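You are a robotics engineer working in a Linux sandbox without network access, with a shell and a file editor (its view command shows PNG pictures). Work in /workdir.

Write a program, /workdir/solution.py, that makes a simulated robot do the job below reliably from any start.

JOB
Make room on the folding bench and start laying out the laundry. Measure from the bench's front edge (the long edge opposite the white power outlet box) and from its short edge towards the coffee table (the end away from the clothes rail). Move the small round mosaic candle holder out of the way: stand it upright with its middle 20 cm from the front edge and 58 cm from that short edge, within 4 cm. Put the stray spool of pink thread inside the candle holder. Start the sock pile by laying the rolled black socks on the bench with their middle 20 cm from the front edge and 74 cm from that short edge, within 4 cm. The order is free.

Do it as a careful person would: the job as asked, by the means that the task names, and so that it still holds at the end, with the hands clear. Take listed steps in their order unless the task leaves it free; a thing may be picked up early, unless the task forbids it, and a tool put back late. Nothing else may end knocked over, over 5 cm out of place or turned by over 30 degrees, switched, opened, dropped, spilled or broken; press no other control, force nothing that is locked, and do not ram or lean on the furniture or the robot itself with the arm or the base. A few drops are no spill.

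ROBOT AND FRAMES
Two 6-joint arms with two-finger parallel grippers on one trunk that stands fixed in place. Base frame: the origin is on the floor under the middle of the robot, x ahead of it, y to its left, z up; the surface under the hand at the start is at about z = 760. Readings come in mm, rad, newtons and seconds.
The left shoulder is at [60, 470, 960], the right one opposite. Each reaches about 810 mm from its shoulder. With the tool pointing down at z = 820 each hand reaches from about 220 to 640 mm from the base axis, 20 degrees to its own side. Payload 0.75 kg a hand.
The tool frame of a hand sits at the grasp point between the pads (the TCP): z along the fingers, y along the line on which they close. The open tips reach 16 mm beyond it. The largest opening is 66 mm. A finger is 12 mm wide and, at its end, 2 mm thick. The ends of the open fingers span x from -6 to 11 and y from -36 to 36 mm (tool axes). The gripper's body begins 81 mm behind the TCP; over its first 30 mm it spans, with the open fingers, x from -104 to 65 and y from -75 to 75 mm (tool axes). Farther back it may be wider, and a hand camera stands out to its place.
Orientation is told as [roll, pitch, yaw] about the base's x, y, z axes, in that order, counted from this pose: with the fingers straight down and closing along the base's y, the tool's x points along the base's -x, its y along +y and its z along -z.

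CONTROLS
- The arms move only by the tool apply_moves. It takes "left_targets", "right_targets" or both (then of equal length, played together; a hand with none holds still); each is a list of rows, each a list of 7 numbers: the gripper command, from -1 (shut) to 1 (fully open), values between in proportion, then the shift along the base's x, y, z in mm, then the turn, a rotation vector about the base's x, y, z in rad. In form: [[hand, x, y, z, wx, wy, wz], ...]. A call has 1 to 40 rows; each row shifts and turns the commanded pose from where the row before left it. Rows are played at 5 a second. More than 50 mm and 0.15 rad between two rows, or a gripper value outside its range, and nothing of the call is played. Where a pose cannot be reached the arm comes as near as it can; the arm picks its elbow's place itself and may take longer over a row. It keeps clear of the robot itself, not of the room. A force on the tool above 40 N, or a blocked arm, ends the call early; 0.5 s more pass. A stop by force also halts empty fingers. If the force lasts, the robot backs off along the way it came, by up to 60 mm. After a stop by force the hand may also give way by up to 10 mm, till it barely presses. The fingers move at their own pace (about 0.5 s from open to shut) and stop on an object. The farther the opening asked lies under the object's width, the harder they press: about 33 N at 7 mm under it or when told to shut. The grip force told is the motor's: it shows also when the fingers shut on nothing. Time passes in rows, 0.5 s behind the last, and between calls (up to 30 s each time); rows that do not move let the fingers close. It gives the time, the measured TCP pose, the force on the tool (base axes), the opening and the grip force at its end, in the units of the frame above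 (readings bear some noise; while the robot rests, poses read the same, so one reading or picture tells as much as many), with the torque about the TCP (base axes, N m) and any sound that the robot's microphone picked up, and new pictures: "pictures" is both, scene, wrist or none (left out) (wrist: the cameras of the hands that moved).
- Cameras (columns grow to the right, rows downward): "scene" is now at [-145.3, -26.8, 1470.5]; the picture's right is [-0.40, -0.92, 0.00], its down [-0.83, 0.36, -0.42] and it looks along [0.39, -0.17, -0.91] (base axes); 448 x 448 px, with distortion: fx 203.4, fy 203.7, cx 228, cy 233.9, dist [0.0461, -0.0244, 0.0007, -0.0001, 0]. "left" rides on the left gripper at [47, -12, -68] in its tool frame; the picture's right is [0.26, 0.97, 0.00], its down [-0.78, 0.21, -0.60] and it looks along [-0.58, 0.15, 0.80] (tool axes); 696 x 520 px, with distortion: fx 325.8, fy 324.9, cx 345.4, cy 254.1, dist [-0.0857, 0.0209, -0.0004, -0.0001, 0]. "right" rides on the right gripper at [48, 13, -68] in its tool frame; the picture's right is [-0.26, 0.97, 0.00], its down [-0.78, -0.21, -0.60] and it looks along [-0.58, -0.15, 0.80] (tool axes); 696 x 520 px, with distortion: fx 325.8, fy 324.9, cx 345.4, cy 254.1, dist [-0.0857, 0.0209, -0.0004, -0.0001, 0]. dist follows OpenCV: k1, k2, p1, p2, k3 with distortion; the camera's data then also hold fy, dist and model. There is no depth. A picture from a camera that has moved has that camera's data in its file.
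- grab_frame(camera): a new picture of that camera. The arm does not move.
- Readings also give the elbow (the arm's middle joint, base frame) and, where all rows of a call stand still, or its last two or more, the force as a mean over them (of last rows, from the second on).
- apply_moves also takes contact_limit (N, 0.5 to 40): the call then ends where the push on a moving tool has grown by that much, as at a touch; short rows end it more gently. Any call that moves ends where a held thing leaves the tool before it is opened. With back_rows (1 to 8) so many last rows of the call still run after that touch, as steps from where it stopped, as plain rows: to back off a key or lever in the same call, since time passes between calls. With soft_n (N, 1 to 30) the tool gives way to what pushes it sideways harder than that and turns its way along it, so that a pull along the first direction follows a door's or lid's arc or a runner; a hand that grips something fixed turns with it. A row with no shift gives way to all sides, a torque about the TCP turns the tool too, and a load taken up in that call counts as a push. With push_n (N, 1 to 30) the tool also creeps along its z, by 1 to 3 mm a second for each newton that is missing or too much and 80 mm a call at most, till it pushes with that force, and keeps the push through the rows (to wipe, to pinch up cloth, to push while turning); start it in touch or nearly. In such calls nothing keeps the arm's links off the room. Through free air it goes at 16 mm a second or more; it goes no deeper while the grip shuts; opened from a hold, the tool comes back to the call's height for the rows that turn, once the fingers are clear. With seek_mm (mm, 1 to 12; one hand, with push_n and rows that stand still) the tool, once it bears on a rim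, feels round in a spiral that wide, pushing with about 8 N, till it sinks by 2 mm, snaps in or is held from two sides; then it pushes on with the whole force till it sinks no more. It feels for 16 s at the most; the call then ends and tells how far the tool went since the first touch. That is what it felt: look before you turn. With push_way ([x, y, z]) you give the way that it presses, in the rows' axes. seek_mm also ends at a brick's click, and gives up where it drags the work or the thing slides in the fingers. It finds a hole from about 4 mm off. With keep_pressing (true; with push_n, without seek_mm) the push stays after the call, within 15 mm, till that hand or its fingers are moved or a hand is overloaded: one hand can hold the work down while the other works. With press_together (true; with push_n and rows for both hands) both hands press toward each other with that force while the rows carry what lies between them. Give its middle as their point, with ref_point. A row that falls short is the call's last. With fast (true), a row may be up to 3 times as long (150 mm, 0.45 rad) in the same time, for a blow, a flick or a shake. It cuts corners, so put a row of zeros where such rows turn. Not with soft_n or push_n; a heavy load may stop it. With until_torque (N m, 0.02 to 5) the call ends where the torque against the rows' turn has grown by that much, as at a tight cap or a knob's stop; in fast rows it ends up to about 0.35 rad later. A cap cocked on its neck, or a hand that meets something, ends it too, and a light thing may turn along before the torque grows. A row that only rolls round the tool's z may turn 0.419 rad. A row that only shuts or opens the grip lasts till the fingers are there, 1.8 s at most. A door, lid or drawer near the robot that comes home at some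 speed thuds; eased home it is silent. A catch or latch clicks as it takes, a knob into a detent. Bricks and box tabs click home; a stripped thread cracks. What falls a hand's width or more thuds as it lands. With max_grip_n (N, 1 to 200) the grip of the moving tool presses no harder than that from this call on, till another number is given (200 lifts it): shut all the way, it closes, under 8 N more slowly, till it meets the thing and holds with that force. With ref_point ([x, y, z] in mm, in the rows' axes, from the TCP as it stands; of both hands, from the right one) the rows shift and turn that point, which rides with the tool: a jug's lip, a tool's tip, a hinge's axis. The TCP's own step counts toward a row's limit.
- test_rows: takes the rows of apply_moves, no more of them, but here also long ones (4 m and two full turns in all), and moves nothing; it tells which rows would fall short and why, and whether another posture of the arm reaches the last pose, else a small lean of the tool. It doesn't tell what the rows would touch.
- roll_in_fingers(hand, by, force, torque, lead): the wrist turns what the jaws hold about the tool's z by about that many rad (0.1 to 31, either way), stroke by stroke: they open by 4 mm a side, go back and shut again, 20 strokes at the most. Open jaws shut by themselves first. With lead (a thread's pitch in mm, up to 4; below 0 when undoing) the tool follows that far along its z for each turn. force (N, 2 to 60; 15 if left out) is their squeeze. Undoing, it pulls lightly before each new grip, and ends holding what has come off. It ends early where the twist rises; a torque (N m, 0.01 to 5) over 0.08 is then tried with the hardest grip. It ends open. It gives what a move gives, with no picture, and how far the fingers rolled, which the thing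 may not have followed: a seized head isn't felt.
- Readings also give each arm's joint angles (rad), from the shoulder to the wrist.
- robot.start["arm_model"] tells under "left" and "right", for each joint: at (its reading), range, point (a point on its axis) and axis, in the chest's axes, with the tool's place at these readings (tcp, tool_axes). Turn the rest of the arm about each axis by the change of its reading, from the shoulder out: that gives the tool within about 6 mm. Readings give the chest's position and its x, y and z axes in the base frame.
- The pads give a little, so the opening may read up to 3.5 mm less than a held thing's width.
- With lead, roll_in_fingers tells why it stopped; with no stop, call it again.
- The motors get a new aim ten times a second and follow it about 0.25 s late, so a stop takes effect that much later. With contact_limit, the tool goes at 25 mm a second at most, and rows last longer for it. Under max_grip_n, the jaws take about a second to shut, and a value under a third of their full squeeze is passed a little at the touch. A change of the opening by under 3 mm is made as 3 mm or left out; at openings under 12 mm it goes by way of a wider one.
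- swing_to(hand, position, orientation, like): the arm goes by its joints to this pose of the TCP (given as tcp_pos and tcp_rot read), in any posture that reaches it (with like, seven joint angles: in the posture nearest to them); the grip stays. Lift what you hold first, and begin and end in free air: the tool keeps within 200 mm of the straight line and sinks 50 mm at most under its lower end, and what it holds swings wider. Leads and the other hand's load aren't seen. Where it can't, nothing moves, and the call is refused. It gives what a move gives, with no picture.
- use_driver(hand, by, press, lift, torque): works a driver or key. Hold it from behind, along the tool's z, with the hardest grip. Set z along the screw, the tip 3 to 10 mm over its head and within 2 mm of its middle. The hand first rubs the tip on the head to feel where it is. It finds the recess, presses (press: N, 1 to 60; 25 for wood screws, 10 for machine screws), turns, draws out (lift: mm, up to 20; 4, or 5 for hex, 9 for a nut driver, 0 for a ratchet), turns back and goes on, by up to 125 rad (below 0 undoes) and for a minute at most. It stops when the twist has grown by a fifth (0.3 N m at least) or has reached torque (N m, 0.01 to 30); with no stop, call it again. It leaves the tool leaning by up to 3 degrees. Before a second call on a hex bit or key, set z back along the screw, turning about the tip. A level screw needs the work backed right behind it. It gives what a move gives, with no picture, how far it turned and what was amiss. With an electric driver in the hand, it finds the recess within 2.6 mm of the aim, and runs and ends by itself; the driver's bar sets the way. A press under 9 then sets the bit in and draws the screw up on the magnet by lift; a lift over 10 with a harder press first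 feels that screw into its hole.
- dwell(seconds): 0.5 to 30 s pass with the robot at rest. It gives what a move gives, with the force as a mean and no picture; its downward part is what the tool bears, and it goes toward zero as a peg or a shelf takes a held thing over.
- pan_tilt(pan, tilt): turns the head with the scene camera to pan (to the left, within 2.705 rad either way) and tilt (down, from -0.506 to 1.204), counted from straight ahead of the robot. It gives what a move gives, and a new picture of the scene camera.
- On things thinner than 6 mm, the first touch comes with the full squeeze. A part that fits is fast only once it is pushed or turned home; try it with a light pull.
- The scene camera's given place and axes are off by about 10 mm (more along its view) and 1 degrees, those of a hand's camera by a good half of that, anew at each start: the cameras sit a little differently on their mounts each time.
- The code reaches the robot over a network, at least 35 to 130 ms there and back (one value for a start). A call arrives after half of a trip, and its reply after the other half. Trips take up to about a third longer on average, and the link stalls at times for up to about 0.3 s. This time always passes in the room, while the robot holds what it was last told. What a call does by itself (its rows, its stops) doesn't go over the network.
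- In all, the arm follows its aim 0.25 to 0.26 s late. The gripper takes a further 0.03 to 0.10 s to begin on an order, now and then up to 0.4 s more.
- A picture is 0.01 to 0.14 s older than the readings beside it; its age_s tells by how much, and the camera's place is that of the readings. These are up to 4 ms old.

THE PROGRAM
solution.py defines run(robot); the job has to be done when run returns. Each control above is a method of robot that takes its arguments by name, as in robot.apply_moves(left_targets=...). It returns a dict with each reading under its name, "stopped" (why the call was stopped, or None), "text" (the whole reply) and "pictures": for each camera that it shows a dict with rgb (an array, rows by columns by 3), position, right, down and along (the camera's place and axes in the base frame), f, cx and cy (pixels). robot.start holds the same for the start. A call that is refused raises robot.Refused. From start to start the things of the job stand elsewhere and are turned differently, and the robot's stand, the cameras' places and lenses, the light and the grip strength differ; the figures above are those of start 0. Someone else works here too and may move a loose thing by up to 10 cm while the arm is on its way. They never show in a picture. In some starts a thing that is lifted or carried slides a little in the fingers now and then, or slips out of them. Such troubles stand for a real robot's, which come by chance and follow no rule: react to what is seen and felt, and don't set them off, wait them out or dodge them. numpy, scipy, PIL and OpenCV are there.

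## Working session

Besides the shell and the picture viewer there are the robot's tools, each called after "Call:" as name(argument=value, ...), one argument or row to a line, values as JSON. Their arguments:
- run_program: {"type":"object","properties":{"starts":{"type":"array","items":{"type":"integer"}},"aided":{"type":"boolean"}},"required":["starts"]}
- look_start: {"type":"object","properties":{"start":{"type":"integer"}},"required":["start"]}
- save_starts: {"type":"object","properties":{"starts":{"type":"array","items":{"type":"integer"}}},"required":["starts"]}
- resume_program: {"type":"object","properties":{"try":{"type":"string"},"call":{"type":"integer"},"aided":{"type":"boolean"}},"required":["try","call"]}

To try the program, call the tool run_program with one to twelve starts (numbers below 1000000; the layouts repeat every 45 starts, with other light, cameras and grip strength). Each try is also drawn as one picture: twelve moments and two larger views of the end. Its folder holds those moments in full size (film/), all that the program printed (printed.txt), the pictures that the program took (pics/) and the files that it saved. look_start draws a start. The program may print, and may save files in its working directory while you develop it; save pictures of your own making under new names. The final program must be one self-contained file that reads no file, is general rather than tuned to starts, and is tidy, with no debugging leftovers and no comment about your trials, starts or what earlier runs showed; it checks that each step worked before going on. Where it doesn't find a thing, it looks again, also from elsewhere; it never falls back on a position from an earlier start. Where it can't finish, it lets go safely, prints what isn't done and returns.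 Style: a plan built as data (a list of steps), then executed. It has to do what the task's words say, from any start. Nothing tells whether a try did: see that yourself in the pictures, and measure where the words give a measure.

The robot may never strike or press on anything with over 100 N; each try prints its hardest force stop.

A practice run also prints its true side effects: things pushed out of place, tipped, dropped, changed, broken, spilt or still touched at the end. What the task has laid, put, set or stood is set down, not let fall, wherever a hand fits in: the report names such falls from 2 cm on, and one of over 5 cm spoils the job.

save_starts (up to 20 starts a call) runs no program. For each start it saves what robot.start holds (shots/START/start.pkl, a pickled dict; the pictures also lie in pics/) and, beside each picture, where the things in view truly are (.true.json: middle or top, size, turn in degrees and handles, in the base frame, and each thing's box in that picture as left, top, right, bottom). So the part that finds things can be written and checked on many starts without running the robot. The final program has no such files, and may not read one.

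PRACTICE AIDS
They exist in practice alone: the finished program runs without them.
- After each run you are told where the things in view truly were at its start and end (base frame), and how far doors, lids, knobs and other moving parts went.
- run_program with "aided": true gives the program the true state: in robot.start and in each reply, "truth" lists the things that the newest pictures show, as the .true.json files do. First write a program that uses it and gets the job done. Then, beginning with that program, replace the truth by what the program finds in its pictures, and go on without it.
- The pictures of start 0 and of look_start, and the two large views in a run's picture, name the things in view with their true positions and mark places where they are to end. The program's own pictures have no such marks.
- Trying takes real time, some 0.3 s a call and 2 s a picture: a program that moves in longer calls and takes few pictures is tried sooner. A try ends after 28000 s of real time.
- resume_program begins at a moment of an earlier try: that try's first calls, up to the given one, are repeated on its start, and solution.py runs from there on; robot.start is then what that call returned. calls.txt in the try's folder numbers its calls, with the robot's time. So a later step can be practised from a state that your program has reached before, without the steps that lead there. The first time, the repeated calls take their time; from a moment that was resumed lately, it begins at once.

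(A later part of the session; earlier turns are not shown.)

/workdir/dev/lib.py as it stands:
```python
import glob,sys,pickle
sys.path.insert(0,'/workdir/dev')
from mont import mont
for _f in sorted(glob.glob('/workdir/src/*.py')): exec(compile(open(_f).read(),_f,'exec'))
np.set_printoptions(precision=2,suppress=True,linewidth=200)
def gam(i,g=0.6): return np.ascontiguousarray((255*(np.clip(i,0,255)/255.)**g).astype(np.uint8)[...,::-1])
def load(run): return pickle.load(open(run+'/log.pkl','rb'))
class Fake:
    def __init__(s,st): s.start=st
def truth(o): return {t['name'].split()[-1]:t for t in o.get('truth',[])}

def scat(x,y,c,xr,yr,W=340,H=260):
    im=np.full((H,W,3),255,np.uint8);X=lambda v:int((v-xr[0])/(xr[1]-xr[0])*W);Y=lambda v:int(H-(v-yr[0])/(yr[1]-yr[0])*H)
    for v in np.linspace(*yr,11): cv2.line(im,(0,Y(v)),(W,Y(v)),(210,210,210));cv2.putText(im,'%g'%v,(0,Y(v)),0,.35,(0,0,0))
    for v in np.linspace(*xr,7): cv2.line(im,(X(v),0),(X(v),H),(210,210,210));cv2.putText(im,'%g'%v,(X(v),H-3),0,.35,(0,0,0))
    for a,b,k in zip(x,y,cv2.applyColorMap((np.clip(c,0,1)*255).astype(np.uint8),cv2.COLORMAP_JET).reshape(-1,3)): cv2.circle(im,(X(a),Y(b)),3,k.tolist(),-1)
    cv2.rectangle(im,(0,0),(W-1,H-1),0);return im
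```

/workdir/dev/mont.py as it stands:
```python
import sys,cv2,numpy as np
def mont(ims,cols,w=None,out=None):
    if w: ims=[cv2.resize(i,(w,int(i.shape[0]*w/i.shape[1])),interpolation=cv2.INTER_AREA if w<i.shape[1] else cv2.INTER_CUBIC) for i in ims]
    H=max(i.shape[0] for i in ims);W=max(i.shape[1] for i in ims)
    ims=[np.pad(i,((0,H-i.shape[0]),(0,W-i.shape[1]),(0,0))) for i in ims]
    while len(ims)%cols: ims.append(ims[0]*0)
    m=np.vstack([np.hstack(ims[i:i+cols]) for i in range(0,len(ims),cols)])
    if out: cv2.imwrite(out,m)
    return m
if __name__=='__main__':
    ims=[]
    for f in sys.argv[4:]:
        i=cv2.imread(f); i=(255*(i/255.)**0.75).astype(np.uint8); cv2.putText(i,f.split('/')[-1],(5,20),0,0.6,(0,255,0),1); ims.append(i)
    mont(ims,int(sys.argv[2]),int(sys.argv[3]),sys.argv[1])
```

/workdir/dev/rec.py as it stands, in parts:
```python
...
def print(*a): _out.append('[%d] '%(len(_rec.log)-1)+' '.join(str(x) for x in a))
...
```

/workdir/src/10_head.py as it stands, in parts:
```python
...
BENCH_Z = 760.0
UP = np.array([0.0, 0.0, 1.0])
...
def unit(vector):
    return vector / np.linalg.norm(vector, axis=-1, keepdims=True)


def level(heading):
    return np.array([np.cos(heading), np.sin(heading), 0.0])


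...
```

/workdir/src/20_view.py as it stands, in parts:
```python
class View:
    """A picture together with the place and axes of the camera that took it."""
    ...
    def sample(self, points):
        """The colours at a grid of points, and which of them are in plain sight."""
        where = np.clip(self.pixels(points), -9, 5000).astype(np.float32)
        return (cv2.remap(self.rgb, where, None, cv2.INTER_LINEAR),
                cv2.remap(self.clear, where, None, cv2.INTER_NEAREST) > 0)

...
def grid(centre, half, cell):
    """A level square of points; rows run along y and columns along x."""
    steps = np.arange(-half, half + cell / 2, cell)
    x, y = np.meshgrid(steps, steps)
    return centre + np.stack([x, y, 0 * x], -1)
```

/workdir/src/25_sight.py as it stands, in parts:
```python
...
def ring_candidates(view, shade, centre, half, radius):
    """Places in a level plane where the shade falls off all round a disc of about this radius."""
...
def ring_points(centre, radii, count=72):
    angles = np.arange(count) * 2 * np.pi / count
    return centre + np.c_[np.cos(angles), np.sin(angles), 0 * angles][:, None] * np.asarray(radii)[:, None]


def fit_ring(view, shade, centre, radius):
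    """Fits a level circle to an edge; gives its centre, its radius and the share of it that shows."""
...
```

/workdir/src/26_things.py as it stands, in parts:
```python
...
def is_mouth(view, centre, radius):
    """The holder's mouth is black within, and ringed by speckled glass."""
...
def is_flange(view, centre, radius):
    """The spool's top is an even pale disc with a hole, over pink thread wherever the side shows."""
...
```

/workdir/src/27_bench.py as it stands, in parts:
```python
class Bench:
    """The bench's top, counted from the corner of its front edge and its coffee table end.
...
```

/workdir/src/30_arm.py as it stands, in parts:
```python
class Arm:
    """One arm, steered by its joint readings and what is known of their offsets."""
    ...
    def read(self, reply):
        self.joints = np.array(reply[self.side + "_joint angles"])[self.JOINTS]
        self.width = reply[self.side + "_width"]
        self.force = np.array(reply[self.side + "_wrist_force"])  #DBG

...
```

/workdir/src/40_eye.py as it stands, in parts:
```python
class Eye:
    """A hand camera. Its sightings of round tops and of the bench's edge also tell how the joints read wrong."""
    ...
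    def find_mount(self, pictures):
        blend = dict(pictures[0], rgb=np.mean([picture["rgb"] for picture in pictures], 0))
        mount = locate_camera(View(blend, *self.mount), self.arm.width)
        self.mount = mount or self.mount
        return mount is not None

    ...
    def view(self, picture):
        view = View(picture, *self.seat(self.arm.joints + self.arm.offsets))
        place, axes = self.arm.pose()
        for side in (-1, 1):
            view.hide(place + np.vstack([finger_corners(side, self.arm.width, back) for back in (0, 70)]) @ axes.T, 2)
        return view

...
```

Call:
run_program(
  starts=[0,1,3,4,5,6,7,9,12,14,18,25],
  aided=true,
)

```text
start 0: the program ran to its end; ended at 229 s after 186 calls; force stops 0; side effects: none; picture: runs/009_start0/film.png
truly, at the start (base frame, mm): mosaic candle holder middle [562.0, 15.0, 794.0], turned -37.0 degrees; front of the bench top [318.0, -177.0, 760.0], turned -135.0 degrees; thread spool middle [486.0, -204.0, 781.0], turned -32.0 degrees; rolled socks middle [304.0, -130.0, 781.0]; washcloth middle [443.0, -426.0, 766.0], its own corners [[452.0, -259.0, 763.0], [277.0, -497.0, 763.0], [311.0, -464.0, 769.0], [544.0, -292.0, 763.0]], 59% lying open
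truly, at the end (base frame, mm): mosaic candle holder middle [562.0, 15.0, 794.0], turned -37.0 degrees; front of the bench top [318.0, -177.0, 760.0], turned -135.0 degrees; thread spool middle [503.0, -164.0, 774.0], turned -12.0 degrees; rolled socks middle [304.0, -130.0, 781.0]; washcloth middle [443.0, -426.0, 766.0], its own corners [[452.0, -259.0, 763.0], [277.0, -497.0, 763.0], [311.0, -464.0, 769.0], [544.0, -292.0, 763.0]], 59% lying open

start 1: the program ran to its end; ended at 316 s after 253 calls; force stops 0; side effects: none; picture: runs/009_start1/film.png
truly, at the start (base frame, mm): mosaic candle holder middle [426.0, 16.0, 794.0], turned 120.0 degrees; front of the bench top [354.0, -141.0, 760.0], turned -135.0 degrees; thread spool middle [524.0, -146.0, 781.0], turned -103.0 degrees; rolled socks middle [340.0, -95.0, 781.0]; washcloth middle [478.0, -391.0, 766.0], its own corners [[487.0, -224.0, 763.0], [313.0, -462.0, 763.0], [346.0, -429.0, 769.0], [580.0, -257.0, 763.0]], 59% lying open
truly, at the end (base frame, mm): mosaic candle holder middle [342.0, -243.0, 794.0], turned 164.0 degrees; front of the bench top [354.0, -141.0, 760.0], turned -135.0 degrees; thread spool middle [345.0, -241.0, 786.0], turned -93.0 degrees; rolled socks middle [463.0, -134.0, 781.0]; washcloth middle [478.0, -391.0, 766.0], its own corners [[487.0, -224.0, 763.0], [313.0, -462.0, 763.0], [346.0, -429.0, 769.0], [580.0, -257.0, 763.0]], 59% lying open

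start 3: the program ran to its end; ended at 294 s after 232 calls; force stops 0; side effects: none; picture: runs/009_start3/film.png
truly, at the start (base frame, mm): mosaic candle holder middle [418.0, -168.0, 794.0], turned 132.0 degrees; front of the bench top [247.0, -247.0, 760.0], turned -135.0 degrees; thread spool middle [517.0, -152.0, 781.0], turned 20.0 degrees; rolled socks middle [234.0, -201.0, 781.0]; washcloth middle [372.0, -497.0, 766.0], its own corners [[381.0, -330.0, 763.0], [207.0, -568.0, 763.0], [240.0, -535.0, 769.0], [474.0, -363.0, 763.0]], 59% lying open
truly, at the end (base frame, mm): mosaic candle holder middle [241.0, -358.0, 794.0], turned 137.0 degrees; front of the bench top [247.0, -247.0, 760.0], turned -135.0 degrees; thread spool middle [247.0, -355.0, 786.0], turned 34.0 degrees; rolled socks middle [361.0, -239.0, 781.0]; washcloth middle [372.0, -497.0, 766.0], its own corners [[381.0, -330.0, 763.0], [207.0, -568.0, 763.0], [240.0, -535.0, 769.0], [474.0, -363.0, 763.0]], 59% lying open

start 4: the program ran to its end; ended at 462 s after 334 calls; force stops 0; side effects: mosaic ball was dropped, not set down; mosaic candle holder was let fall 13 cm into its place; picture: runs/009_start4/film.png
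truly, at the start (base frame, mm): mosaic candle holder middle [436.0, 2.0, 794.0], turned 16.0 degrees; front of the bench top [247.0, -247.0, 760.0], turned -135.0 degrees; thread spool middle [536.0, -158.0, 781.0], turned 84.0 degrees; rolled socks middle [234.0, -201.0, 781.0]; washcloth middle [372.0, -497.0, 766.0], its own corners [[381.0, -330.0, 763.0], [207.0, -568.0, 763.0], [240.0, -535.0, 769.0], [474.0, -363.0, 763.0]], 59% lying open
truly, at the end (base frame, mm): mosaic candle holder middle [415.0, -189.0, 794.0], turned 85.0 degrees; front of the bench top [247.0, -247.0, 760.0], turned -135.0 degrees; thread spool middle [415.0, -189.0, 780.0], turned 56.0 degrees; rolled socks middle [359.0, -241.0, 781.0]; washcloth middle [372.0, -497.0, 766.0], its own corners [[381.0, -330.0, 763.0], [207.0, -568.0, 763.0], [240.0, -535.0, 769.0], [474.0, -363.0, 763.0]], 59% lying open

start 5: the program ran to its end; ended at 298 s after 239 calls; force stops 0; side effects: none; picture: runs/009_start5/film.png
truly, at the start (base frame, mm): mosaic candle holder middle [419.0, -172.0, 794.0], turned 106.0 degrees; front of the bench top [318.0, -177.0, 760.0], turned -135.0 degrees; thread spool middle [522.0, -205.0, 781.0], turned -133.0 degrees; rolled socks middle [304.0, -130.0, 781.0]; washcloth middle [443.0, -426.0, 766.0], its own corners [[452.0, -259.0, 763.0], [277.0, -497.0, 763.0], [311.0, -464.0, 769.0], [544.0, -292.0, 763.0]], 59% lying open
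truly, at the end (base frame, mm): mosaic candle holder middle [312.0, -289.0, 794.0], turned 94.0 degrees; front of the bench top [318.0, -177.0, 760.0], turned -135.0 degrees; thread spool middle [316.0, -294.0, 786.0], turned -136.0 degrees; rolled socks middle [428.0, -171.0, 781.0]; washcloth middle [443.0, -426.0, 766.0], its own corners [[452.0, -259.0, 763.0], [277.0, -497.0, 763.0], [311.0, -464.0, 769.0], [544.0, -292.0, 763.0]], 59% lying open

start 6: the program ran to its end; ended at 12 s after 7 calls; force stops 0; side effects: none; picture: runs/009_start6/film.png
truly, at the start (base frame, mm): mosaic candle holder middle [433.0, -123.0, 794.0], turned 70.0 degrees; front of the bench top [318.0, -177.0, 760.0], turned -135.0 degrees; thread spool middle [552.0, -165.0, 781.0], turned -106.0 degrees; rolled socks middle [304.0, -130.0, 781.0]; washcloth middle [443.0, -426.0, 766.0], its own corners [[452.0, -259.0, 763.0], [277.0, -497.0, 763.0], [311.0, -464.0, 769.0], [544.0, -292.0, 763.0]], 59% lying open
truly, at the end (base frame, mm): mosaic candle holder middle [433.0, -123.0, 794.0], turned 70.0 degrees; front of the bench top [318.0, -177.0, 760.0], turned -135.0 degrees; thread spool middle [552.0, -165.0, 781.0], turned -106.0 degrees; rolled socks middle [304.0, -130.0, 781.0]; washcloth middle [443.0, -426.0, 766.0], its own corners [[452.0, -259.0, 763.0], [277.0, -497.0, 763.0], [311.0, -464.0, 769.0], [544.0, -292.0, 763.0]], 59% lying open

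start 7: the program ran to its end; ended at 270 s after 208 calls; force stops 0; side effects: none; picture: runs/009_start7/film.png
truly, at the start (base frame, mm): mosaic candle holder middle [515.0, -86.0, 794.0], turned 8.0 degrees; front of the bench top [389.0, -177.0, 760.0], turned -135.0 degrees; thread spool middle [636.0, -149.0, 781.0], turned 20.0 degrees; rolled socks middle [375.0, -130.0, 781.0]; washcloth middle [513.0, -426.0, 766.0], its own corners [[523.0, -259.0, 763.0], [348.0, -497.0, 763.0], [382.0, -464.0, 769.0], [615.0, -292.0, 763.0]], 59% lying open
truly, at the end (base frame, mm): mosaic candle holder middle [515.0, -78.0, 794.0], turned 5.0 degrees; front of the bench top [389.0, -177.0, 760.0], turned -135.0 degrees; thread spool middle [516.0, -72.0, 786.0], turned 24.0 degrees; rolled socks middle [503.0, -169.0, 781.0]; washcloth middle [513.0, -426.0, 766.0], its own corners [[523.0, -259.0, 763.0], [348.0, -497.0, 763.0], [382.0, -464.0, 769.0], [615.0, -292.0, 763.0]], 59% lying open

start 9: the program ran to its end; ended at 347 s after 252 calls; force stops 0; side effects: none; picture: runs/009_start9/film.png
truly, at the start (base frame, mm): mosaic candle holder middle [366.0, -117.0, 794.0], turned 162.0 degrees; front of the bench top [283.0, -212.0, 760.0], turned -135.0 degrees; thread spool middle [611.0, -99.0, 781.0], turned -101.0 degrees; rolled socks middle [269.0, -166.0, 781.0]; washcloth middle [407.0, -461.0, 766.0], its own corners [[416.0, -295.0, 763.0], [242.0, -533.0, 763.0], [276.0, -499.0, 769.0], [509.0, -328.0, 763.0]], 59% lying open
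truly, at the end (base frame, mm): mosaic candle holder middle [278.0, -312.0, 794.0], turned 175.0 degrees; front of the bench top [283.0, -212.0, 760.0], turned -135.0 degrees; thread spool middle [281.0, -313.0, 786.0], turned -173.0 degrees; rolled socks middle [393.0, -196.0, 781.0]; washcloth middle [407.0, -461.0, 766.0], its own corners [[416.0, -295.0, 763.0], [242.0, -533.0, 763.0], [276.0, -499.0, 769.0], [509.0, -328.0, 763.0]], 59% lying open

start 12: the program ran to its end; ended at 343 s after 274 calls; force stops 0; side effects: none; picture: runs/009_start12/film.png
truly, at the start (base frame, mm): mosaic candle holder middle [383.0, -103.0, 794.0], turned 74.0 degrees; front of the bench top [318.0, -177.0, 760.0], turned -135.0 degrees; thread spool middle [548.0, -180.0, 781.0], turned 55.0 degrees; rolled socks middle [304.0, -130.0, 781.0]; washcloth middle [443.0, -426.0, 766.0], its own corners [[452.0, -259.0, 763.0], [277.0, -497.0, 763.0], [311.0, -464.0, 769.0], [544.0, -292.0, 763.0]], 59% lying open
truly, at the end (base frame, mm): mosaic candle holder middle [372.0, -83.0, 794.0], turned 78.0 degrees; front of the bench top [318.0, -177.0, 760.0], turned -135.0 degrees; thread spool middle [377.0, -86.0, 786.0], turned 60.0 degrees; rolled socks middle [420.0, -171.0, 781.0]; washcloth middle [443.0, -426.0, 766.0], its own corners [[452.0, -259.0, 763.0], [277.0, -497.0, 763.0], [311.0, -464.0, 769.0], [544.0, -292.0, 763.0]], 59% lying open

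start 14: the program ran to its end; ended at 300 s after 241 calls; force stops 0; side effects: none; picture: runs/009_start14/film.png
truly, at the start (base frame, mm): mosaic candle holder middle [566.0, -1.0, 794.0], turned 88.0 degrees; front of the bench top [318.0, -177.0, 760.0], turned -135.0 degrees; thread spool middle [453.0, -221.0, 781.0], turned -35.0 degrees; rolled socks middle [304.0, -130.0, 781.0]; washcloth middle [443.0, -426.0, 766.0], its own corners [[452.0, -259.0, 763.0], [277.0, -497.0, 763.0], [311.0, -464.0, 769.0], [544.0, -292.0, 763.0]], 59% lying open
truly, at the end (base frame, mm): mosaic candle holder middle [327.0, -275.0, 794.0], turned 159.0 degrees; front of the bench top [318.0, -177.0, 760.0], turned -135.0 degrees; thread spool middle [327.0, -275.0, 786.0], turned -34.0 degrees; rolled socks middle [436.0, -164.0, 781.0]; washcloth middle [443.0, -426.0, 766.0], its own corners [[452.0, -259.0, 763.0], [277.0, -497.0, 763.0], [311.0, -464.0, 769.0], [544.0, -292.0, 763.0]], 59% lying open

start 18: the program ran to its end; ended at 271 s after 206 calls; force stops 0; side effects: none; picture: runs/009_start18/film.png
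truly, at the start (base frame, mm): mosaic candle holder middle [556.0, 18.0, 794.0], turned -169.0 degrees; front of the bench top [318.0, -177.0, 760.0], turned -135.0 degrees; thread spool middle [564.0, -122.0, 781.0], turned 104.0 degrees; rolled socks middle [304.0, -130.0, 781.0]; washcloth middle [443.0, -426.0, 766.0], its own corners [[452.0, -259.0, 763.0], [277.0, -497.0, 763.0], [311.0, -464.0, 769.0], [544.0, -292.0, 763.0]], 59% lying open
truly, at the end (base frame, mm): mosaic candle holder middle [320.0, -277.0, 794.0], turned -99.0 degrees; front of the bench top [318.0, -177.0, 760.0], turned -135.0 degrees; thread spool middle [319.0, -270.0, 786.0], turned -166.0 degrees; rolled socks middle [434.0, -160.0, 781.0]; washcloth middle [443.0, -426.0, 766.0], its own corners [[452.0, -259.0, 763.0], [277.0, -497.0, 763.0], [311.0, -464.0, 769.0], [544.0, -292.0, 763.0]], 59% lying open

start 25: the program ran to its end; ended at 331 s after 246 calls; force stops 0; side effects: none; picture: runs/009_start25/film.png
truly, at the start (base frame, mm): mosaic candle holder middle [489.0, 81.0, 794.0], turned -34.0 degrees; front of the bench top [354.0, -141.0, 760.0], turned -135.0 degrees; thread spool middle [560.0, -127.0, 781.0], turned 24.0 degrees; rolled socks middle [340.0, -95.0, 781.0]; washcloth middle [478.0, -391.0, 766.0], its own corners [[487.0, -224.0, 763.0], [313.0, -462.0, 763.0], [346.0, -429.0, 769.0], [580.0, -257.0, 763.0]], 59% lying open
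truly, at the end (base frame, mm): mosaic candle holder middle [340.0, -244.0, 794.0], turned 21.0 degrees; front of the bench top [354.0, -141.0, 760.0], turned -135.0 degrees; thread spool middle [337.0, -244.0, 786.0], turned 26.0 degrees; rolled socks middle [464.0, -133.0, 781.0]; washcloth middle [478.0, -391.0, 766.0], its own corners [[487.0, -224.0, 763.0], [313.0, -462.0, 763.0], [346.0, -429.0, 769.0], [580.0, -257.0, 763.0]], 59% lying open
```

```bash
cd /workdir; for s in 0 1 4 6 7 12; do echo == $s; grep -E "STEP|While|Not done|bench" runs/009_start$s/out.txt | sed 's/While trying to [^:]*:/ !/' | cut -c1-120 | head -22; done
```

```text
== 0
[0] STEP measure the bench
[5] bench [   2.12   -8.55  -12.53    0.01   -0.     -0.   -239.2  -546.92    0.79 1831.14  945.71] 110 132 0.9501246882
[5] STEP calibrate the hand camera
[7] STEP stand the candle holder in its place
[13]  ! the candle holder is no longer where it was
[14] STEP stand the candle holder in its place
[20]  ! the candle holder is no longer where it was
[21] STEP stand the candle holder in its place
[27]  ! the candle holder is no longer where it was
[28] STEP stand the candle holder in its place
[34]  ! the candle holder is no longer where it was
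[35] STEP stand the candle holder in its place
[41]  ! the candle holder is no longer where it was
[42] STEP stand the candle holder in its place
[48]  ! the candle holder is no longer where it was
[49] Not done: stand the candle holder in its place
[49] STEP put the spool into the candle holder
[58]  ! a place is out of reach
[73] STEP put the spool into the candle holder
[82]  ! a place is out of reach
[97] STEP put the spool into the candle holder
[106]  ! a place is out of reach
== 1
[0] STEP clear the view
[2] STEP measure the bench
[7] bench [  -0.39    4.63   13.24    0.      0.01   -0.01 -202.44 -521.11    0.79 1836.58  949.31] 105 115 0.9764705882
[7] STEP calibrate the hand camera
[9] STEP find the things
[11] STEP stand the candle holder in its place
[17]  ! the candle holder is no longer where it was
[18] STEP stand the candle holder in its place
[24]  ! the candle holder is no longer where it was
[25] STEP stand the candle holder in its place
[31]  ! the candle holder is no longer where it was
[32] STEP stand the candle holder in its place
[60] STEP put the spool into the candle holder
[94] STEP put the spool into the candle holder
[118]  ! the thread spool cannot be found
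[120] STEP put the spool into the candle holder
[144]  ! the thread spool cannot be found
[146] STEP put the spool into the candle holder
[170]  ! the thread spool cannot be found
[172] STEP put the spool into the candle holder
[196]  ! the thread spool cannot be found
[198] STEP put the spool into the candle holder
== 4
[0] STEP clear the view
[2] STEP measure the bench
[7] bench [   6.18    1.79  -13.34    0.      0.02   -0.   -309.55 -621.35    0.79 1832.95  948.87] 104 159 0.9744779582
[7] STEP calibrate the hand camera
[9] STEP stand the candle holder in its place
[15]  ! the candle holder is no longer where it was
[16] STEP stand the candle holder in its place
[22]  ! the candle holder is no longer where it was
[23] STEP stand the candle holder in its place
[29]  ! the candle holder is no longer where it was
[30] STEP stand the candle holder in its place
[36]  ! the candle holder is no longer where it was
[37] STEP stand the candle holder in its place
[43]  ! the candle holder is no longer where it was
[44] STEP stand the candle holder in its place
[74] STEP put the spool into the candle holder
[108] STEP put the spool into the candle holder
[128]  ! the thread spool cannot be found
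[130] STEP put the spool into the candle holder
[150]  ! the thread spool cannot be found
[152] STEP put the spool into the candle holder
[172]  ! the thread spool cannot be found
== 6
[0] STEP clear the view
[2] STEP measure the bench
[7] bench [   -1.42     7.49   -14.62    -0.01    -0.02     0.    1499.05 -1429.77     2.38  1871.67   926.87] 44 108 0.
[7] STEP calibrate the hand camera
[7]  ! a place is out of reach
[7] STEP calibrate the hand camera
[7]  ! a place is out of reach
[7] Not done: calibrate the hand camera
== 7
[0] STEP clear the view
[2] STEP measure the bench
[7] bench [  -3.2     6.08   -3.69   -0.01   -0.01    0.01 -168.82 -553.74    0.79 1833.04  949.36] 123 124 0.9690265486
[7] STEP calibrate the hand camera
[9] STEP stand the candle holder in its place
[15]  ! the candle holder is no longer where it was
[16] STEP stand the candle holder in its place
[22]  ! the candle holder is no longer where it was
[23] STEP stand the candle holder in its place
[29]  ! the candle holder is no longer where it was
[30] STEP stand the candle holder in its place
[36]  ! the candle holder is no longer where it was
[37] STEP stand the candle holder in its place
[43]  ! the candle holder is no longer where it was
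[44] STEP stand the candle holder in its place
[50]  ! the candle holder is no longer where it was
[51] Not done: stand the candle holder in its place
[51] STEP put the spool into the candle holder
[85] STEP put the spool into the candle holder
[105]  ! the thread spool cannot be found
[107] STEP put the spool into the candle holder
[111]  ! the thread spool is no longer where it was
== 12
[0] STEP clear the view
[2] STEP measure the bench
[7] bench [  -2.9     2.93   16.61   -0.01    0.      0.02 -236.7  -551.46    0.79 1832.68  952.35] 105 130 0.9536585365
[7] STEP calibrate the hand camera
[9] STEP find the things
[11] STEP stand the candle holder in its place
[17]  ! the candle holder is no longer where it was
[18] STEP stand the candle holder in its place
[24]  ! the candle holder is no longer where it was
[25] STEP stand the candle holder in its place
[31]  ! the candle holder is no longer where it was
[32] STEP stand the candle holder in its place
[38]  ! the candle holder is no longer where it was
[39] STEP stand the candle holder in its place
[45]  ! the candle holder is no longer where it was
[46] STEP stand the candle holder in its place
[52]  ! the candle holder is no longer where it was
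[53] Not done: stand the candle holder in its place
[53] STEP put the spool into the candle holder
[87] STEP put the spool into the candle holder
[109]  ! the thread spool cannot be found
[111] STEP put the spool into the candle holder
```

```bash
cd /workdir && cat > dev/vw.py <<'EOF'
from lib import *
import re,builtins,json
def truebench(T): return Bench(*(np.array(T['bench']['top'])-660*level(np.pi/4)-130*level(-np.pi/4))[:2],np.pi/4)
def views(run):
    L=load(run);a=Arm(Fake(L[0][2]),'right');txt=open(run+'/out.txt').read()
    m=re.findall(r'note .*?\] \[([^\]]*)\] \[',txt)
    if not m: return
    a.offsets=np.radians([float(x) for x in m[-1].split()])
    T={};e=None
    for i,(n,k,o) in enumerate(L):
        T.update(truth(o))
        if 'right_width' in o:a.read(o)
        if not i or 'right' not in o['pictures']:continue
        if e is None:
            e=Eye(a,truebench(T) if T else None);e.find_mount([o['pictures']['right']])
        yield i,a,e.view(o['pictures']['right']),dict(T),e.bench
EOF
cat > dev/t27.py <<'EOF'
from vw import *
ims=[]
for run,ids in (('0',[11,13]),('7',[15,85]),('12',[17,87]),('1',[94]),('4',[108])):
    for i,a,v,T,B in views('runs/009_start'+run):
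        if i in ids:
            c=np.array(T['holder']['centre']);c[2]=828
            im=gam(v.rgb,.6);im[cv2.Canny(v.clear*255,10,20)>0]=(0,255,0);ims.append(im[:300,150:550])
            cand=ring_candidates(v,darkness,c,30,18.7);print(run,i,len(cand),end=' ')
            for g in cand[:1]:
                f=fit_ring(v,darkness,g,18.7);print(f,is_mouth(v,*f[:2]))
            if i>50:
                for g in ring_candidates(v,paleness,c-25*UP,25,14.1)[:2]:
                    f=fit_ring(v,paleness,g,14.1);disc=v.sample(ring_points(f[0],f[1]*np.linspace(.45,.75,5)))[0].reshape(-1,3)
                    print('   sp',f,is_flange(v,*f[:2]),np.median(disc,0),np.percentile(disc[:,2],[10,90]),v.sample(ring_points(f[0],f[1]*np.array([0,.1]),8))[0][...,2].min(),unit(v.position-f[0]))
mont(ims,4,400,'view/a.png')
EOF
python3 dev/t27.py
```

```text
0 11 3 (array([562.79,  21.33, 828.  ]), np.float64(18.80886537774729), np.float64(0.8055555555555556)) True
0 13 3 (array([563.32,  20.15, 828.  ]), np.float64(19.52302400303766), np.float64(0.5138888888888888)) True
7 15 5 (array([510.26, -90.  , 828.  ]), np.float64(18.493378850319242), np.float64(0.5277777777777778)) True
7 85 4 (array([509.59, -90.25, 828.  ]), np.float64(18.733257768928414), np.float64(0.7222222222222222)) True
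   sp (array([512.9 , -81.84, 803.  ]), np.float64(14.539528781812413), np.float64(0.7777777777777778)) False [146.68 132.61 124.92] [104.12 140.46] 38.0 [-0.43 -0.27  0.86]
   sp (array([ 513.16, -112.54,  803.  ]), np.float64(9.841769985896699), np.float64(0.5138888888888888)) False [60.83 46.53 39.96] [30.86 71.31] 44.375 [-0.45 -0.11  0.89]
12 17 2 (array([ 385.21, -100.03,  828.  ]), np.float64(19.508058891847462), np.float64(0.5833333333333334)) True
12 87 8 (array([ 384.71, -100.06,  828.  ]), np.float64(18.683268265821127), np.float64(0.9722222222222222)) True
   sp (array([388.47, -98.36, 803.  ]), np.float64(14.644412448875618), np.float64(1.0)) False [46.02 38.08 32.83] [20.42 46.88] 7.5 [-0.24 -0.15  0.96]
   sp (array([359.15, -99.77, 803.  ]), np.float64(10.083348037945342), np.float64(0.4444444444444444)) False [57.56 45.42 45.03] [ 25.68 117.63] 18.765625 [-0.08 -0.15  0.99]
1 94 6 (array([ 343.62, -243.05,  828.  ]), np.float64(18.713103224964357), np.float64(0.9722222222222222)) True
   sp (array([ 347.07, -239.87,  803.  ]), np.float64(14.853854974940502), np.float64(1.0)) False [103.7   95.41  91.75] [ 59.08 116.17] 43.51953 [-0.24 -0.13  0.96]
   sp (array([ 326.6 , -264.21,  803.  ]), np.float64(12.172395828731771), np.float64(0.5)) False [49.46 35.2  30.95] [21.46 48.24] 13.0625 [-0.13  0.01  0.99]
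4 108 8 (array([ 233.77, -343.29,  828.  ]), np.float64(14.975923931165234), np.float64(0.4166666666666667)) False
   sp (array([ 226.19, -379.41,  803.  ]), np.float64(10.16935937638455), np.float64(0.5555555555555556)) False [58.45 45.93 40.55] [ 28.11 162.09] 43.503906 [-0.12  0.11  0.99]
   sp (array([ 238.56, -344.32,  803.  ]), np.float64(10.978078280796382), np.float64(0.5972222222222222)) False [43.98 32.7  25.22] [17.56 38.97] 16.1875 [-0.19 -0.1   0.98]
```

View /workdir/view/a.png

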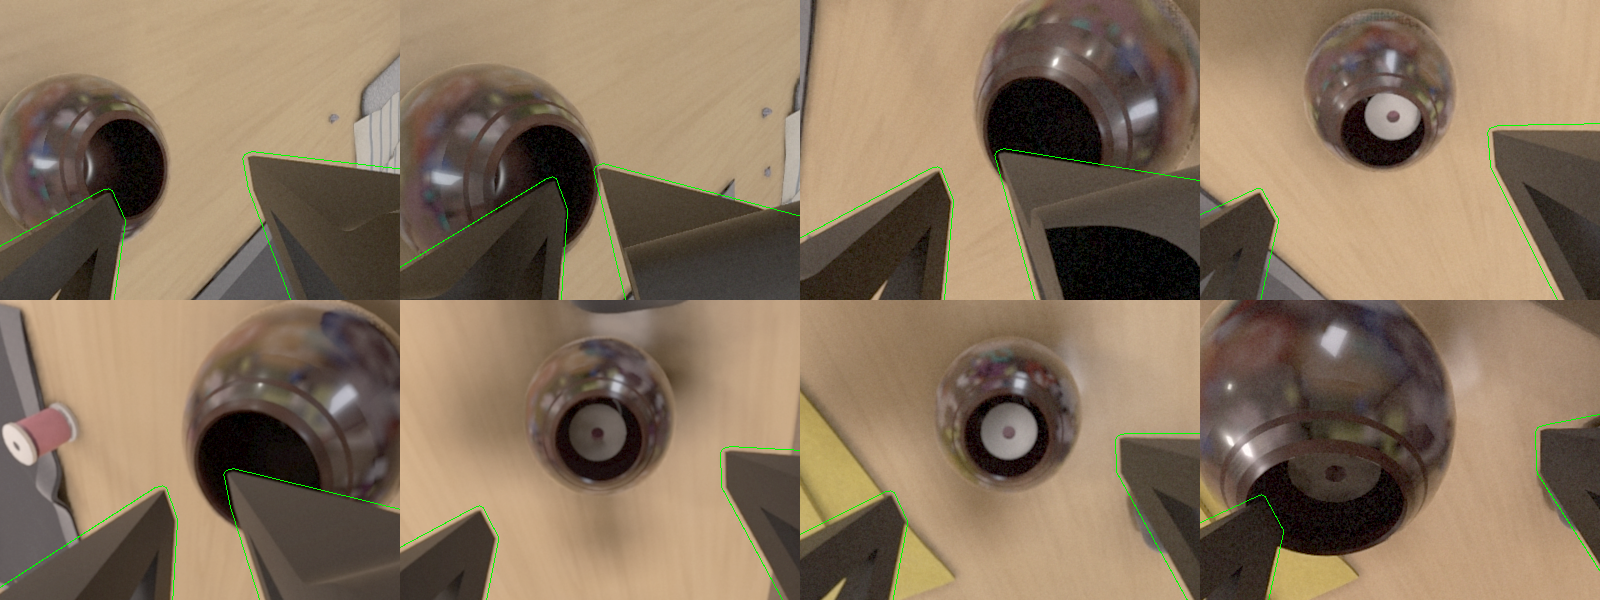

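```bash
cd /workdir && cat > dev/o.sh <<'EOF'
#!/bin/bash
# o.sh run lo hi [grep -v pattern]
awk -F'[][]' -v lo=$2 -v hi=$3 '$2>=lo && $2<=hi' /workdir/runs/$1/out.txt | grep -vE "${4:-zzzz}" | sed 's/  */ /g; s/\[ /[/g; s/\. / /g; s/\.\]/]/g; s/\.0,/,/g; s/\.0\]/]/g;s/ \]/]/g' | cut -c1-170
EOF
chmod +x dev/o.sh; dev/o.sh 009_start4 92 108 easiest; echo; dev/o.sh 009_start0 54 73 "easiest|note|edge"
```

```text
[92] move [239 -346 901] [-2.7 -1.5 -1] [-0.01 0.01 -0.01] q [0.61 -0.45 2.57 -0 0.81 0.01] F [-8.9 -7.6 -1.6] w 26.5
[93] SNAP over w 26.5 tcp [237 -347 900] ([243, -345, 794], 0) ([242, -345, 869], 0) ([234, -201, 781], None)
[94] move [239 -346 892] [1.1 -0.6 1] [-0 -0 0.01] q [0.6 -0.42 2.58 -0 0.77 -0.01] F [-0.7 1.3 7.7] w 26.5
[95] move [239 -346 885] [-1.7 0.1 -0.3] [0 0.01 -0] q [0.6 -0.4 2.6 0.01 0.73 -0.01] F [-0.7 1.1 8.4] w 26.5
[96] move [239 -346 880] [-0.6 -0.3 0.2] [0 0.01 0] q [0.6 -0.38 2.61 0.01 0.71 -0.02] F [0.2 0.7 8.1] w 26.5
[97] move [239 -346 875] [0.2 -0.5 0.1] [0.01 0.01 0] q [0.59 -0.37 2.62 0.01 0.68 -0.02] F [-0.3 0.6 8.6] w 26.5
[98] move [239 -346 862] [-0.4 0.2 0.6] [0.01 0.01 -0] q [0.6 -0.33 2.64 0.01 0.62 -0.01] F [1.2 -1 8.8] w 26.5
[99] move [239 -346 848] [0 0.4 0] [0.01 0.01 0] q [0.6 -0.27 2.66 0.01 0.55 -0.02] F [-0.2 0.9 9.1] w 26.5
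[100] move [239 -346 842] [0.5 1 -0] [0.01 0.01 0] q [0.6 -0.24 2.67 0.01 0.51 -0.02] F [1.2 1.6 8.9] w 26.5
[101] SNAP in w 26.5 tcp [240 -345 842] ([243, -345, 794], 0) ([246, -342, 810], 0) ([234, -201, 781], None)
[102] move [239 -346 842] [0.7 1.3 0.2] [0.01 0 -0] q [0.6 -0.24 2.67 0.01 0.51 -0] F [11.3 5.9 -9.2] w 30.5
[105] SNAP released w 18.5 tcp [240 -344 843] ([240, -340, 795], 3) ([244, -339, 787], 3) ([234, -201, 781], None)
[106] move [233 -349 885] [-1.8 0.9 -0.8] [0 0.01 -0.01] q [0.61 -0.43 2.63 0.01 0.73 0.01] F [3 1.4 -14.2] w 18.2
[107] move [239 -346 910] [1.1 -1.3 -1.6] [-0.01 0 0] q [0.59 -0.32 2.43 0.01 1.03 -0.04] F [-9.3 -6.1 -4.3] w 66.0
[108] seen
[108] STEP put the spool into the candle holder

[54] move [502 -214 832] [-1.9 1.7 0] [0 0 0.01] q [0.53 0.69 1.3 0.06 1.2 0.08] F [4.4 1.3 4.7] w 47.9
[55] seen ('thread spool', ([499., -215., 803]), ([13., -11]))
[56] move [502 -214 812] [0.5 -1.2 0.7] [-0 -0 -0] q [0.53 0.72 1.31 0.05 1.16 0.09] F [3.6 2.4 5.9] w 47.9
[57] SNAP at grip w 47.9 tcp [503 -215 813] ([562, 15, 794], 0) ([486, -204, 781], 0) ([304, -130, 781], None)
[58] in hand [3.47 2.23 9.15]
[58] While trying to put the spool into the candle holder: a place is out of reach
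[59] SNAP mishap w 26.6 tcp [503 -216 812] ([562, 15, 794], 0) ([487, -206, 782], 0) ([304, -130, 781], None)
[60] move [503 -216 830] [-1.1 -1.4 4.4] [0 -0 -0] q [0.52 0.67 1.31 0.05 1.2 0.08] F [-1.1 -0.1 -10.1] w 26.6
[61] move [503 -216 827] [-0.3 -0.2 -3.1] [-0 0 -0] q [0.52 0.7 1.3 0.05 1.19 0.08] F [-14.5 -8.9 2.6] w 26.6
[62] move [503 -216 824] [0.2 0.5 -0.1] [-0 0 -0] q [0.53 0.7 1.3 0.05 1.19 0.09] F [11.6 5.7 -4.4] w 26.6
[63] move [503 -216 821] [-1.9 -0.7 -7.8] [-0.01 0.02 -0] q [0.53 0.72 1.3 0.05 1.18 0.09] F [-9.4 -4.5 3.4] w 26.6
[64] move [503 -216 818] [-0.3 0.8 -3.8] [-0 0.01 -0] q [0.53 0.72 1.3 0.05 1.17 0.08] F [13.5 7.3 -5] w 26.6
[65] move [503 -216 815] [0.8 1.4 0.2] [0 0 0] q [0.53 0.72 1.3 0.05 1.17 0.08] F [12.3 8.5 -5.1] w 26.6
[66] move [503 -216 812] [2 1.6 2.7] [0 -0.01 0] q [0.53 0.72 1.31 0.05 1.16 0.08] F [14.2 8.2 -4.3] w 26.6
[67] move [503 -216 809] [2.2 1.1 2.6] [0 -0 0] q [0.52 0.72 1.31 0.05 1.16 0.08] F [-0.2 0.6 12.2] w 26.6
[68] move [503 -216 806] [2.1 1.2 5.6] [0 -0 0] q [0.52 0.72 1.31 0.05 1.16 0.08] F [-13 -6.5 14.2] w 26.6
[69] move [505 -214 812] [0.6 0.3 0.5] [0 -0 -0.01] q [0.52 0.72 1.3 0.05 1.16 0.09] F [-17.3 -9.7 9.3] w 26.6
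[70] SNAP down w 26.6 tcp [506 -214 812] ([562, 15, 794], 0) ([490, -205, 782], 0) ([304, -130, 781], None)
[72] SNAP open w 44.4 tcp [504 -215 805] ([562, 15, 794], 0) ([490, -205, 781], 0) ([304, -130, 781], None)
[73] move [504 -214 885] [2.6 -0.5 7.6] [0.01 -0.01 -0.01] q [0.52 0.62 1.21 0.05 1.35 0.09] F [-2.2 -1.6 -8.5] w 44.4
[73] STEP put the spool into the candle holder
```

```bash
cd /workdir && grep -h "SNAP carried w [0-9]\.\|SNAP at grip w 1[0-9]" runs/009_*/out.txt | cut -c1-75; grep -h bench runs/009_start6/out.txt; cat > dev/t28.py <<'EOF'
from lib import *
ims=[]
for s in (6,7):
    L=load(f'runs/009_start{s}');P=[o['pictures']['scene'] for n,k,o in L if n=='pan_tilt'];views=[View(p) for p in P]
    samples = [view.sample(grid(UP * BENCH_Z, 2400, 12)[:-1, :-1]) for view in views]
    count = sum(clear.astype(float) for _, clear in samples)+1e-6
    rgb=sum(r*c[...,None] for r,c in samples)/count[...,None]
    ims+=[gam(rgb,.7),gam(np.dstack([(rgb[...,1]-rgb[...,2])*6]*3),1)]
mont(ims,4,400,'view/a.png')
EOF
python3 dev/t28.py
```

```text
[40] SNAP at grip w 16.7 tcp [440.  34. 827.] ([426.0, 16.0, 794.0], 0) ([5
[46] SNAP carried w 3.5 tcp [ 342. -228.  850.] ([343.0, -244.0, 814.0], 3)
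[26] SNAP at grip w 14.8 tcp [575.  12. 830.] ([566.0, -1.0, 794.0], 0) ([4
[32] SNAP carried w 3.4 tcp [ 311. -260.  854.] ([323.0, -277.0, 820.0], 2)
[17] SNAP at grip w 13.9 tcp [568.  28. 830.] ([556.0, 18.0, 794.0], 0) ([5
[23] SNAP carried w 3.2 tcp [ 310. -263.  855.] ([320.0, -278.0, 820.0], 2)
[33] SNAP at grip w 13.8 tcp [505. 100. 831.] ([489.0, 81.0, 794.0], 0) ([5
[39] SNAP carried w 3.1 tcp [ 342. -222.  853.] ([341.0, -245.0, 816.0], 3)
[21] SNAP at grip w 17.2 tcp [331. -76. 829.] ([349.0, -105.0, 794.0], 0) (
[27] SNAP carried w 3.1 tcp [ 235. -331.  852.] ([246.0, -355.0, 817.0], 1)
[52] SNAP at grip w 16.8 tcp [438.  24. 828.] ([436.0, 2.0, 794.0], 0) ([53
[58] SNAP carried w 2.8 tcp [ 235. -329.  851.] ([242.0, -348.0, 818.0], 1)
[26] SNAP at grip w 16.9 tcp [ 441. -177.  827.] ([419.0, -172.0, 794.0], 0
[32] SNAP carried w 2.9 tcp [ 331. -295.  849.] ([314.0, -288.0, 817.0], 2)
[39] SNAP at grip w 16.5 tcp [458. -74. 828.] ([461.0, -99.0, 794.0], 0) ([
[45] SNAP carried w 2.9 tcp [ 271. -293.  848.] ([278.0, -311.0, 815.0], 1)
[2] STEP measure the bench
[7] bench [   -1.42     7.49   -14.62    -0.01    -0.02     0.    1499.05 -1429.77     2.38  1871.67   926.87] 44 108 0.7867298578199052
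```

View /workdir/view/a.png

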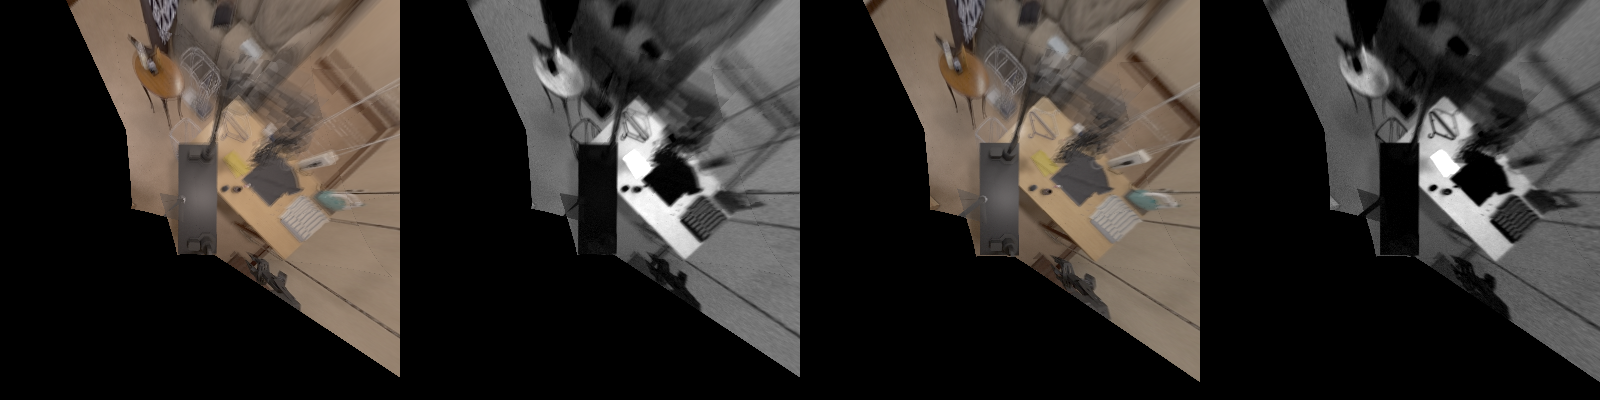

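```bash
cd /workdir && grep -h "While" runs/009_*/out.txt | sed 's/^[^:]*://' | sort | uniq -c; grep -H "SNAP over\|SNAP in " runs/009_*/out.txt | sed 's/runs.009_start//; s/.out.txt//; s/  */ /g' | cut -c1-105; dev/o.sh 009_start0 82 186 "easiest|note|edge|move|seen" | head -40; grep -h "SNAP carried w [2-5][0-9]" runs/009_start{1,3,5}/out.txt | cut -c1-150
```

```text
     13  a place is out of reach
     34  the candle holder is no longer where it was
      3  the rolled socks cannot be found
     49  the thread spool cannot be found
      2  the thread spool is no longer where it was
1:[79] SNAP over w 26.7 tcp [ 348. -244. 900.] ([342.0, -243.0, 794.0], 0) ([345.0, -243.0, 868.0], 0) ([
1:[87] SNAP in w 26.7 tcp [ 348. -241. 842.] ([342.0, -243.0, 794.0], 0) ([346.0, -241.0, 811.0], 0) ([34
12:[72] SNAP over w 26.6 tcp [382. -98. 897.] ([383.0, -103.0, 794.0], 0) ([382.0, -103.0, 866.0], 1) ([3
12:[80] SNAP in w 26.6 tcp [386. -99. 841.] ([383.0, -103.0, 794.0], 0) ([386.0, -103.0, 810.0], 0) ([304
14:[68] SNAP over w 26.6 tcp [ 320. -276. 899.] ([326.0, -278.0, 794.0], 0) ([325.0, -279.0, 870.0], 1) (
14:[76] SNAP in w 26.6 tcp [ 321. -275. 841.] ([326.0, -278.0, 794.0], 0) ([326.0, -278.0, 811.0], 1) ([3
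18:[67] SNAP over w 26.4 tcp [ 314. -284. 897.] ([319.0, -278.0, 794.0], 0) ([318.0, -275.0, 868.0], 0) (
18:[75] SNAP in w 26.4 tcp [ 317. -282. 842.] ([320.0, -277.0, 795.0], 2) ([321.0, -273.0, 812.0], 1) ([3
25:[73] SNAP over w 26.8 tcp [ 345. -244. 902.] ([342.0, -245.0, 794.0], 0) ([342.0, -246.0, 871.0], 0) (
25:[81] SNAP in w 26.8 tcp [ 345. -242. 842.] ([342.0, -245.0, 794.0], 0) ([342.0, -243.0, 811.0], 0) ([3
3:[61] SNAP over w 26.5 tcp [ 242. -347. 895.] ([246.0, -353.0, 794.0], 0) ([249.0, -353.0, 869.0], 0) ([
3:[69] SNAP in w 26.5 tcp [ 242. -346. 839.] ([246.0, -353.0, 794.0], 0) ([249.0, -352.0, 813.0], 1) ([23
4:[93] SNAP over w 26.5 tcp [ 237. -347. 900.] ([243.0, -345.0, 794.0], 0) ([242.0, -345.0, 869.0], 0) ([
4:[101] SNAP in w 26.5 tcp [ 240. -345. 842.] ([243.0, -345.0, 794.0], 0) ([246.0, -342.0, 810.0], 0) ([2
5:[66] SNAP over w 26.7 tcp [ 318. -285. 900.] ([313.0, -289.0, 794.0], 0) ([312.0, -290.0, 870.0], 1) ([
5:[74] SNAP in w 26.7 tcp [ 320. -285. 840.] ([313.0, -289.0, 794.0], 1) ([314.0, -291.0, 809.0], 1) ([30
7:[70] SNAP over w 26.6 tcp [509. -94. 899.] ([515.0, -86.0, 794.0], 0) ([516.0, -83.0, 865.0], 1) ([375.
7:[78] SNAP in w 26.6 tcp [508. -92. 842.] ([515.0, -86.0, 794.0], 0) ([517.0, -82.0, 809.0], 0) ([375.0,
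9:[79] SNAP over w 26.5 tcp [ 269. -313. 900.] ([278.0, -313.0, 794.0], 0) ([278.0, -316.0, 870.0], 0) ([
9:[87] SNAP in w 26.5 tcp [ 271. -310. 843.] ([278.0, -313.0, 794.0], 0) ([280.0, -313.0, 813.0], 0) ([26
[82] in hand [3.42 -1.47 8.4]
[82] While trying to put the spool into the candle holder: a place is out of reach
[83] SNAP mishap w 26.6 tcp [505 -214 811] ([562, 15, 794], 0) ([489, -203, 782], 0) ([304, -130, 781], None)
[94] SNAP down w 26.6 tcp [507 -212 811] ([562, 15, 794], 0) ([491, -202, 782], 0) ([304, -130, 781], None)
[96] SNAP open w 44.4 tcp [506 -213 804] ([562, 15, 794], 0) ([491, -202, 781], 0) ([304, -130, 781], None)
[97] STEP put the spool into the candle holder
[105] SNAP at grip w 47.9 tcp [508 -214 812] ([562, 15, 794], 0) ([491, -202, 781], 0) ([304, -130, 781], None)
[106] in hand [3.11 1.2 8.64]
[106] While trying to put the spool into the candle holder: a place is out of reach
[107] SNAP mishap w 26.6 tcp [509 -214 812] ([562, 15, 794], 0) ([492, -203, 782], 0) ([304, -130, 781], None)
[118] SNAP down w 26.6 tcp [510 -211 812] ([562, 15, 794], 0) ([494, -201, 782], 0) ([304, -130, 781], None)
[120] SNAP open w 44.4 tcp [509 -212 808] ([562, 15, 794], 0) ([494, -201, 781], 0) ([304, -130, 781], None)
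[121] STEP put the spool into the candle holder
[129] SNAP at grip w 47.9 tcp [510 -211 812] ([562, 15, 794], 0) ([494, -201, 781], 0) ([304, -130, 781], None)
[130] in hand [3.29 1.37 8.17]
[130] While trying to put the spool into the candle holder: a place is out of reach
[131] SNAP mishap w 26.6 tcp [510 -212 811] ([562, 15, 794], 0) ([494, -201, 782], 0) ([304, -130, 781], None)
[142] SNAP down w 26.6 tcp [513 -211 811] ([562, 15, 794], 0) ([497, -200, 782], 0) ([304, -130, 781], None)
[144] SNAP open w 44.4 tcp [514 -211 808] ([562, 15, 794], 0) ([497, -200, 781], 0) ([304, -130, 781], None)
[145] STEP put the spool into the candle holder
[153] SNAP at grip w 47.9 tcp [509 -205 812] ([562, 15, 794], 0) ([497, -200, 781], 0) ([304, -130, 781], None)
[154] in hand [2.5 -2.09 8.85]
[154] While trying to put the spool into the candle holder: a place is out of reach
[155] SNAP mishap w 26.6 tcp [509 -205 812] ([562, 15, 794], 0) ([495, -197, 782], 0) ([304, -130, 781], None)
[162] SNAP down w 26.6 tcp [511 -203 823] ([562, 15, 794], 0) ([496, -195, 792], 0) ([304, -130, 781], None)
[164] SNAP open w 44.4 tcp [511 -204 822] ([562, 15, 794], 0) ([503, -164, 774], 90) ([304, -130, 781], None)
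[165] STEP put the spool into the candle holder
[185] While trying to put the spool into the candle holder: the thread spool cannot be found
[185] Not done: put the spool into the candle holder
[185] STEP lay the socks in their place
[185] While trying to lay the socks in their place: a place is out of reach
[185] STEP lay the socks in their place
[185] While trying to lay the socks in their place: a place is out of reach
[185] STEP lay the socks in their place
[185] While trying to lay the socks in their place: a place is out of reach
[185] STEP lay the socks in their place
[185] While trying to lay the socks in their place: a place is out of reach
[185] STEP lay the socks in their place
[185] While trying to lay the socks in their place: a place is out of reach
[185] STEP lay the socks in their place
[74] SNAP carried w 26.7 tcp [ 420. -204.  838.] ([342.0, -243.0, 794.0], 0) ([418.0, -204.0, 807.0], 1) ([340.0, -95.0, 781.0], None)
[238] SNAP carried w 25.9 tcp [ 461. -132.  813.] ([342.0, -243.0, 794.0], 0) ([345.0, -241.0, 786.0], 0) ([461.0, -137.0, 810.0], None)
[56] SNAP carried w 26.5 tcp [ 307. -295.  831.] ([246.0, -353.0, 794.0], 0) ([315.0, -303.0, 805.0], 0) ([234.0, -201.0, 781.0], None)
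[218] SNAP carried w 26.1 tcp [ 357. -236.  811.] ([241.0, -358.0, 794.0], 0) ([247.0, -355.0, 786.0], 0) ([361.0, -243.0, 809.0], None)
[61] SNAP carried w 26.7 tcp [ 395. -251.  837.] ([313.0, -289.0, 794.0], 0) ([389.0, -257.0, 806.0], 1) ([304.0, -130.0, 781.0], None)
[225] SNAP carried w 26.7 tcp [ 427. -168.  810.] ([312.0, -289.0, 794.0], 0) ([316.0, -294.0, 786.0], 0) ([427.0, -174.0, 811.0], None)
```

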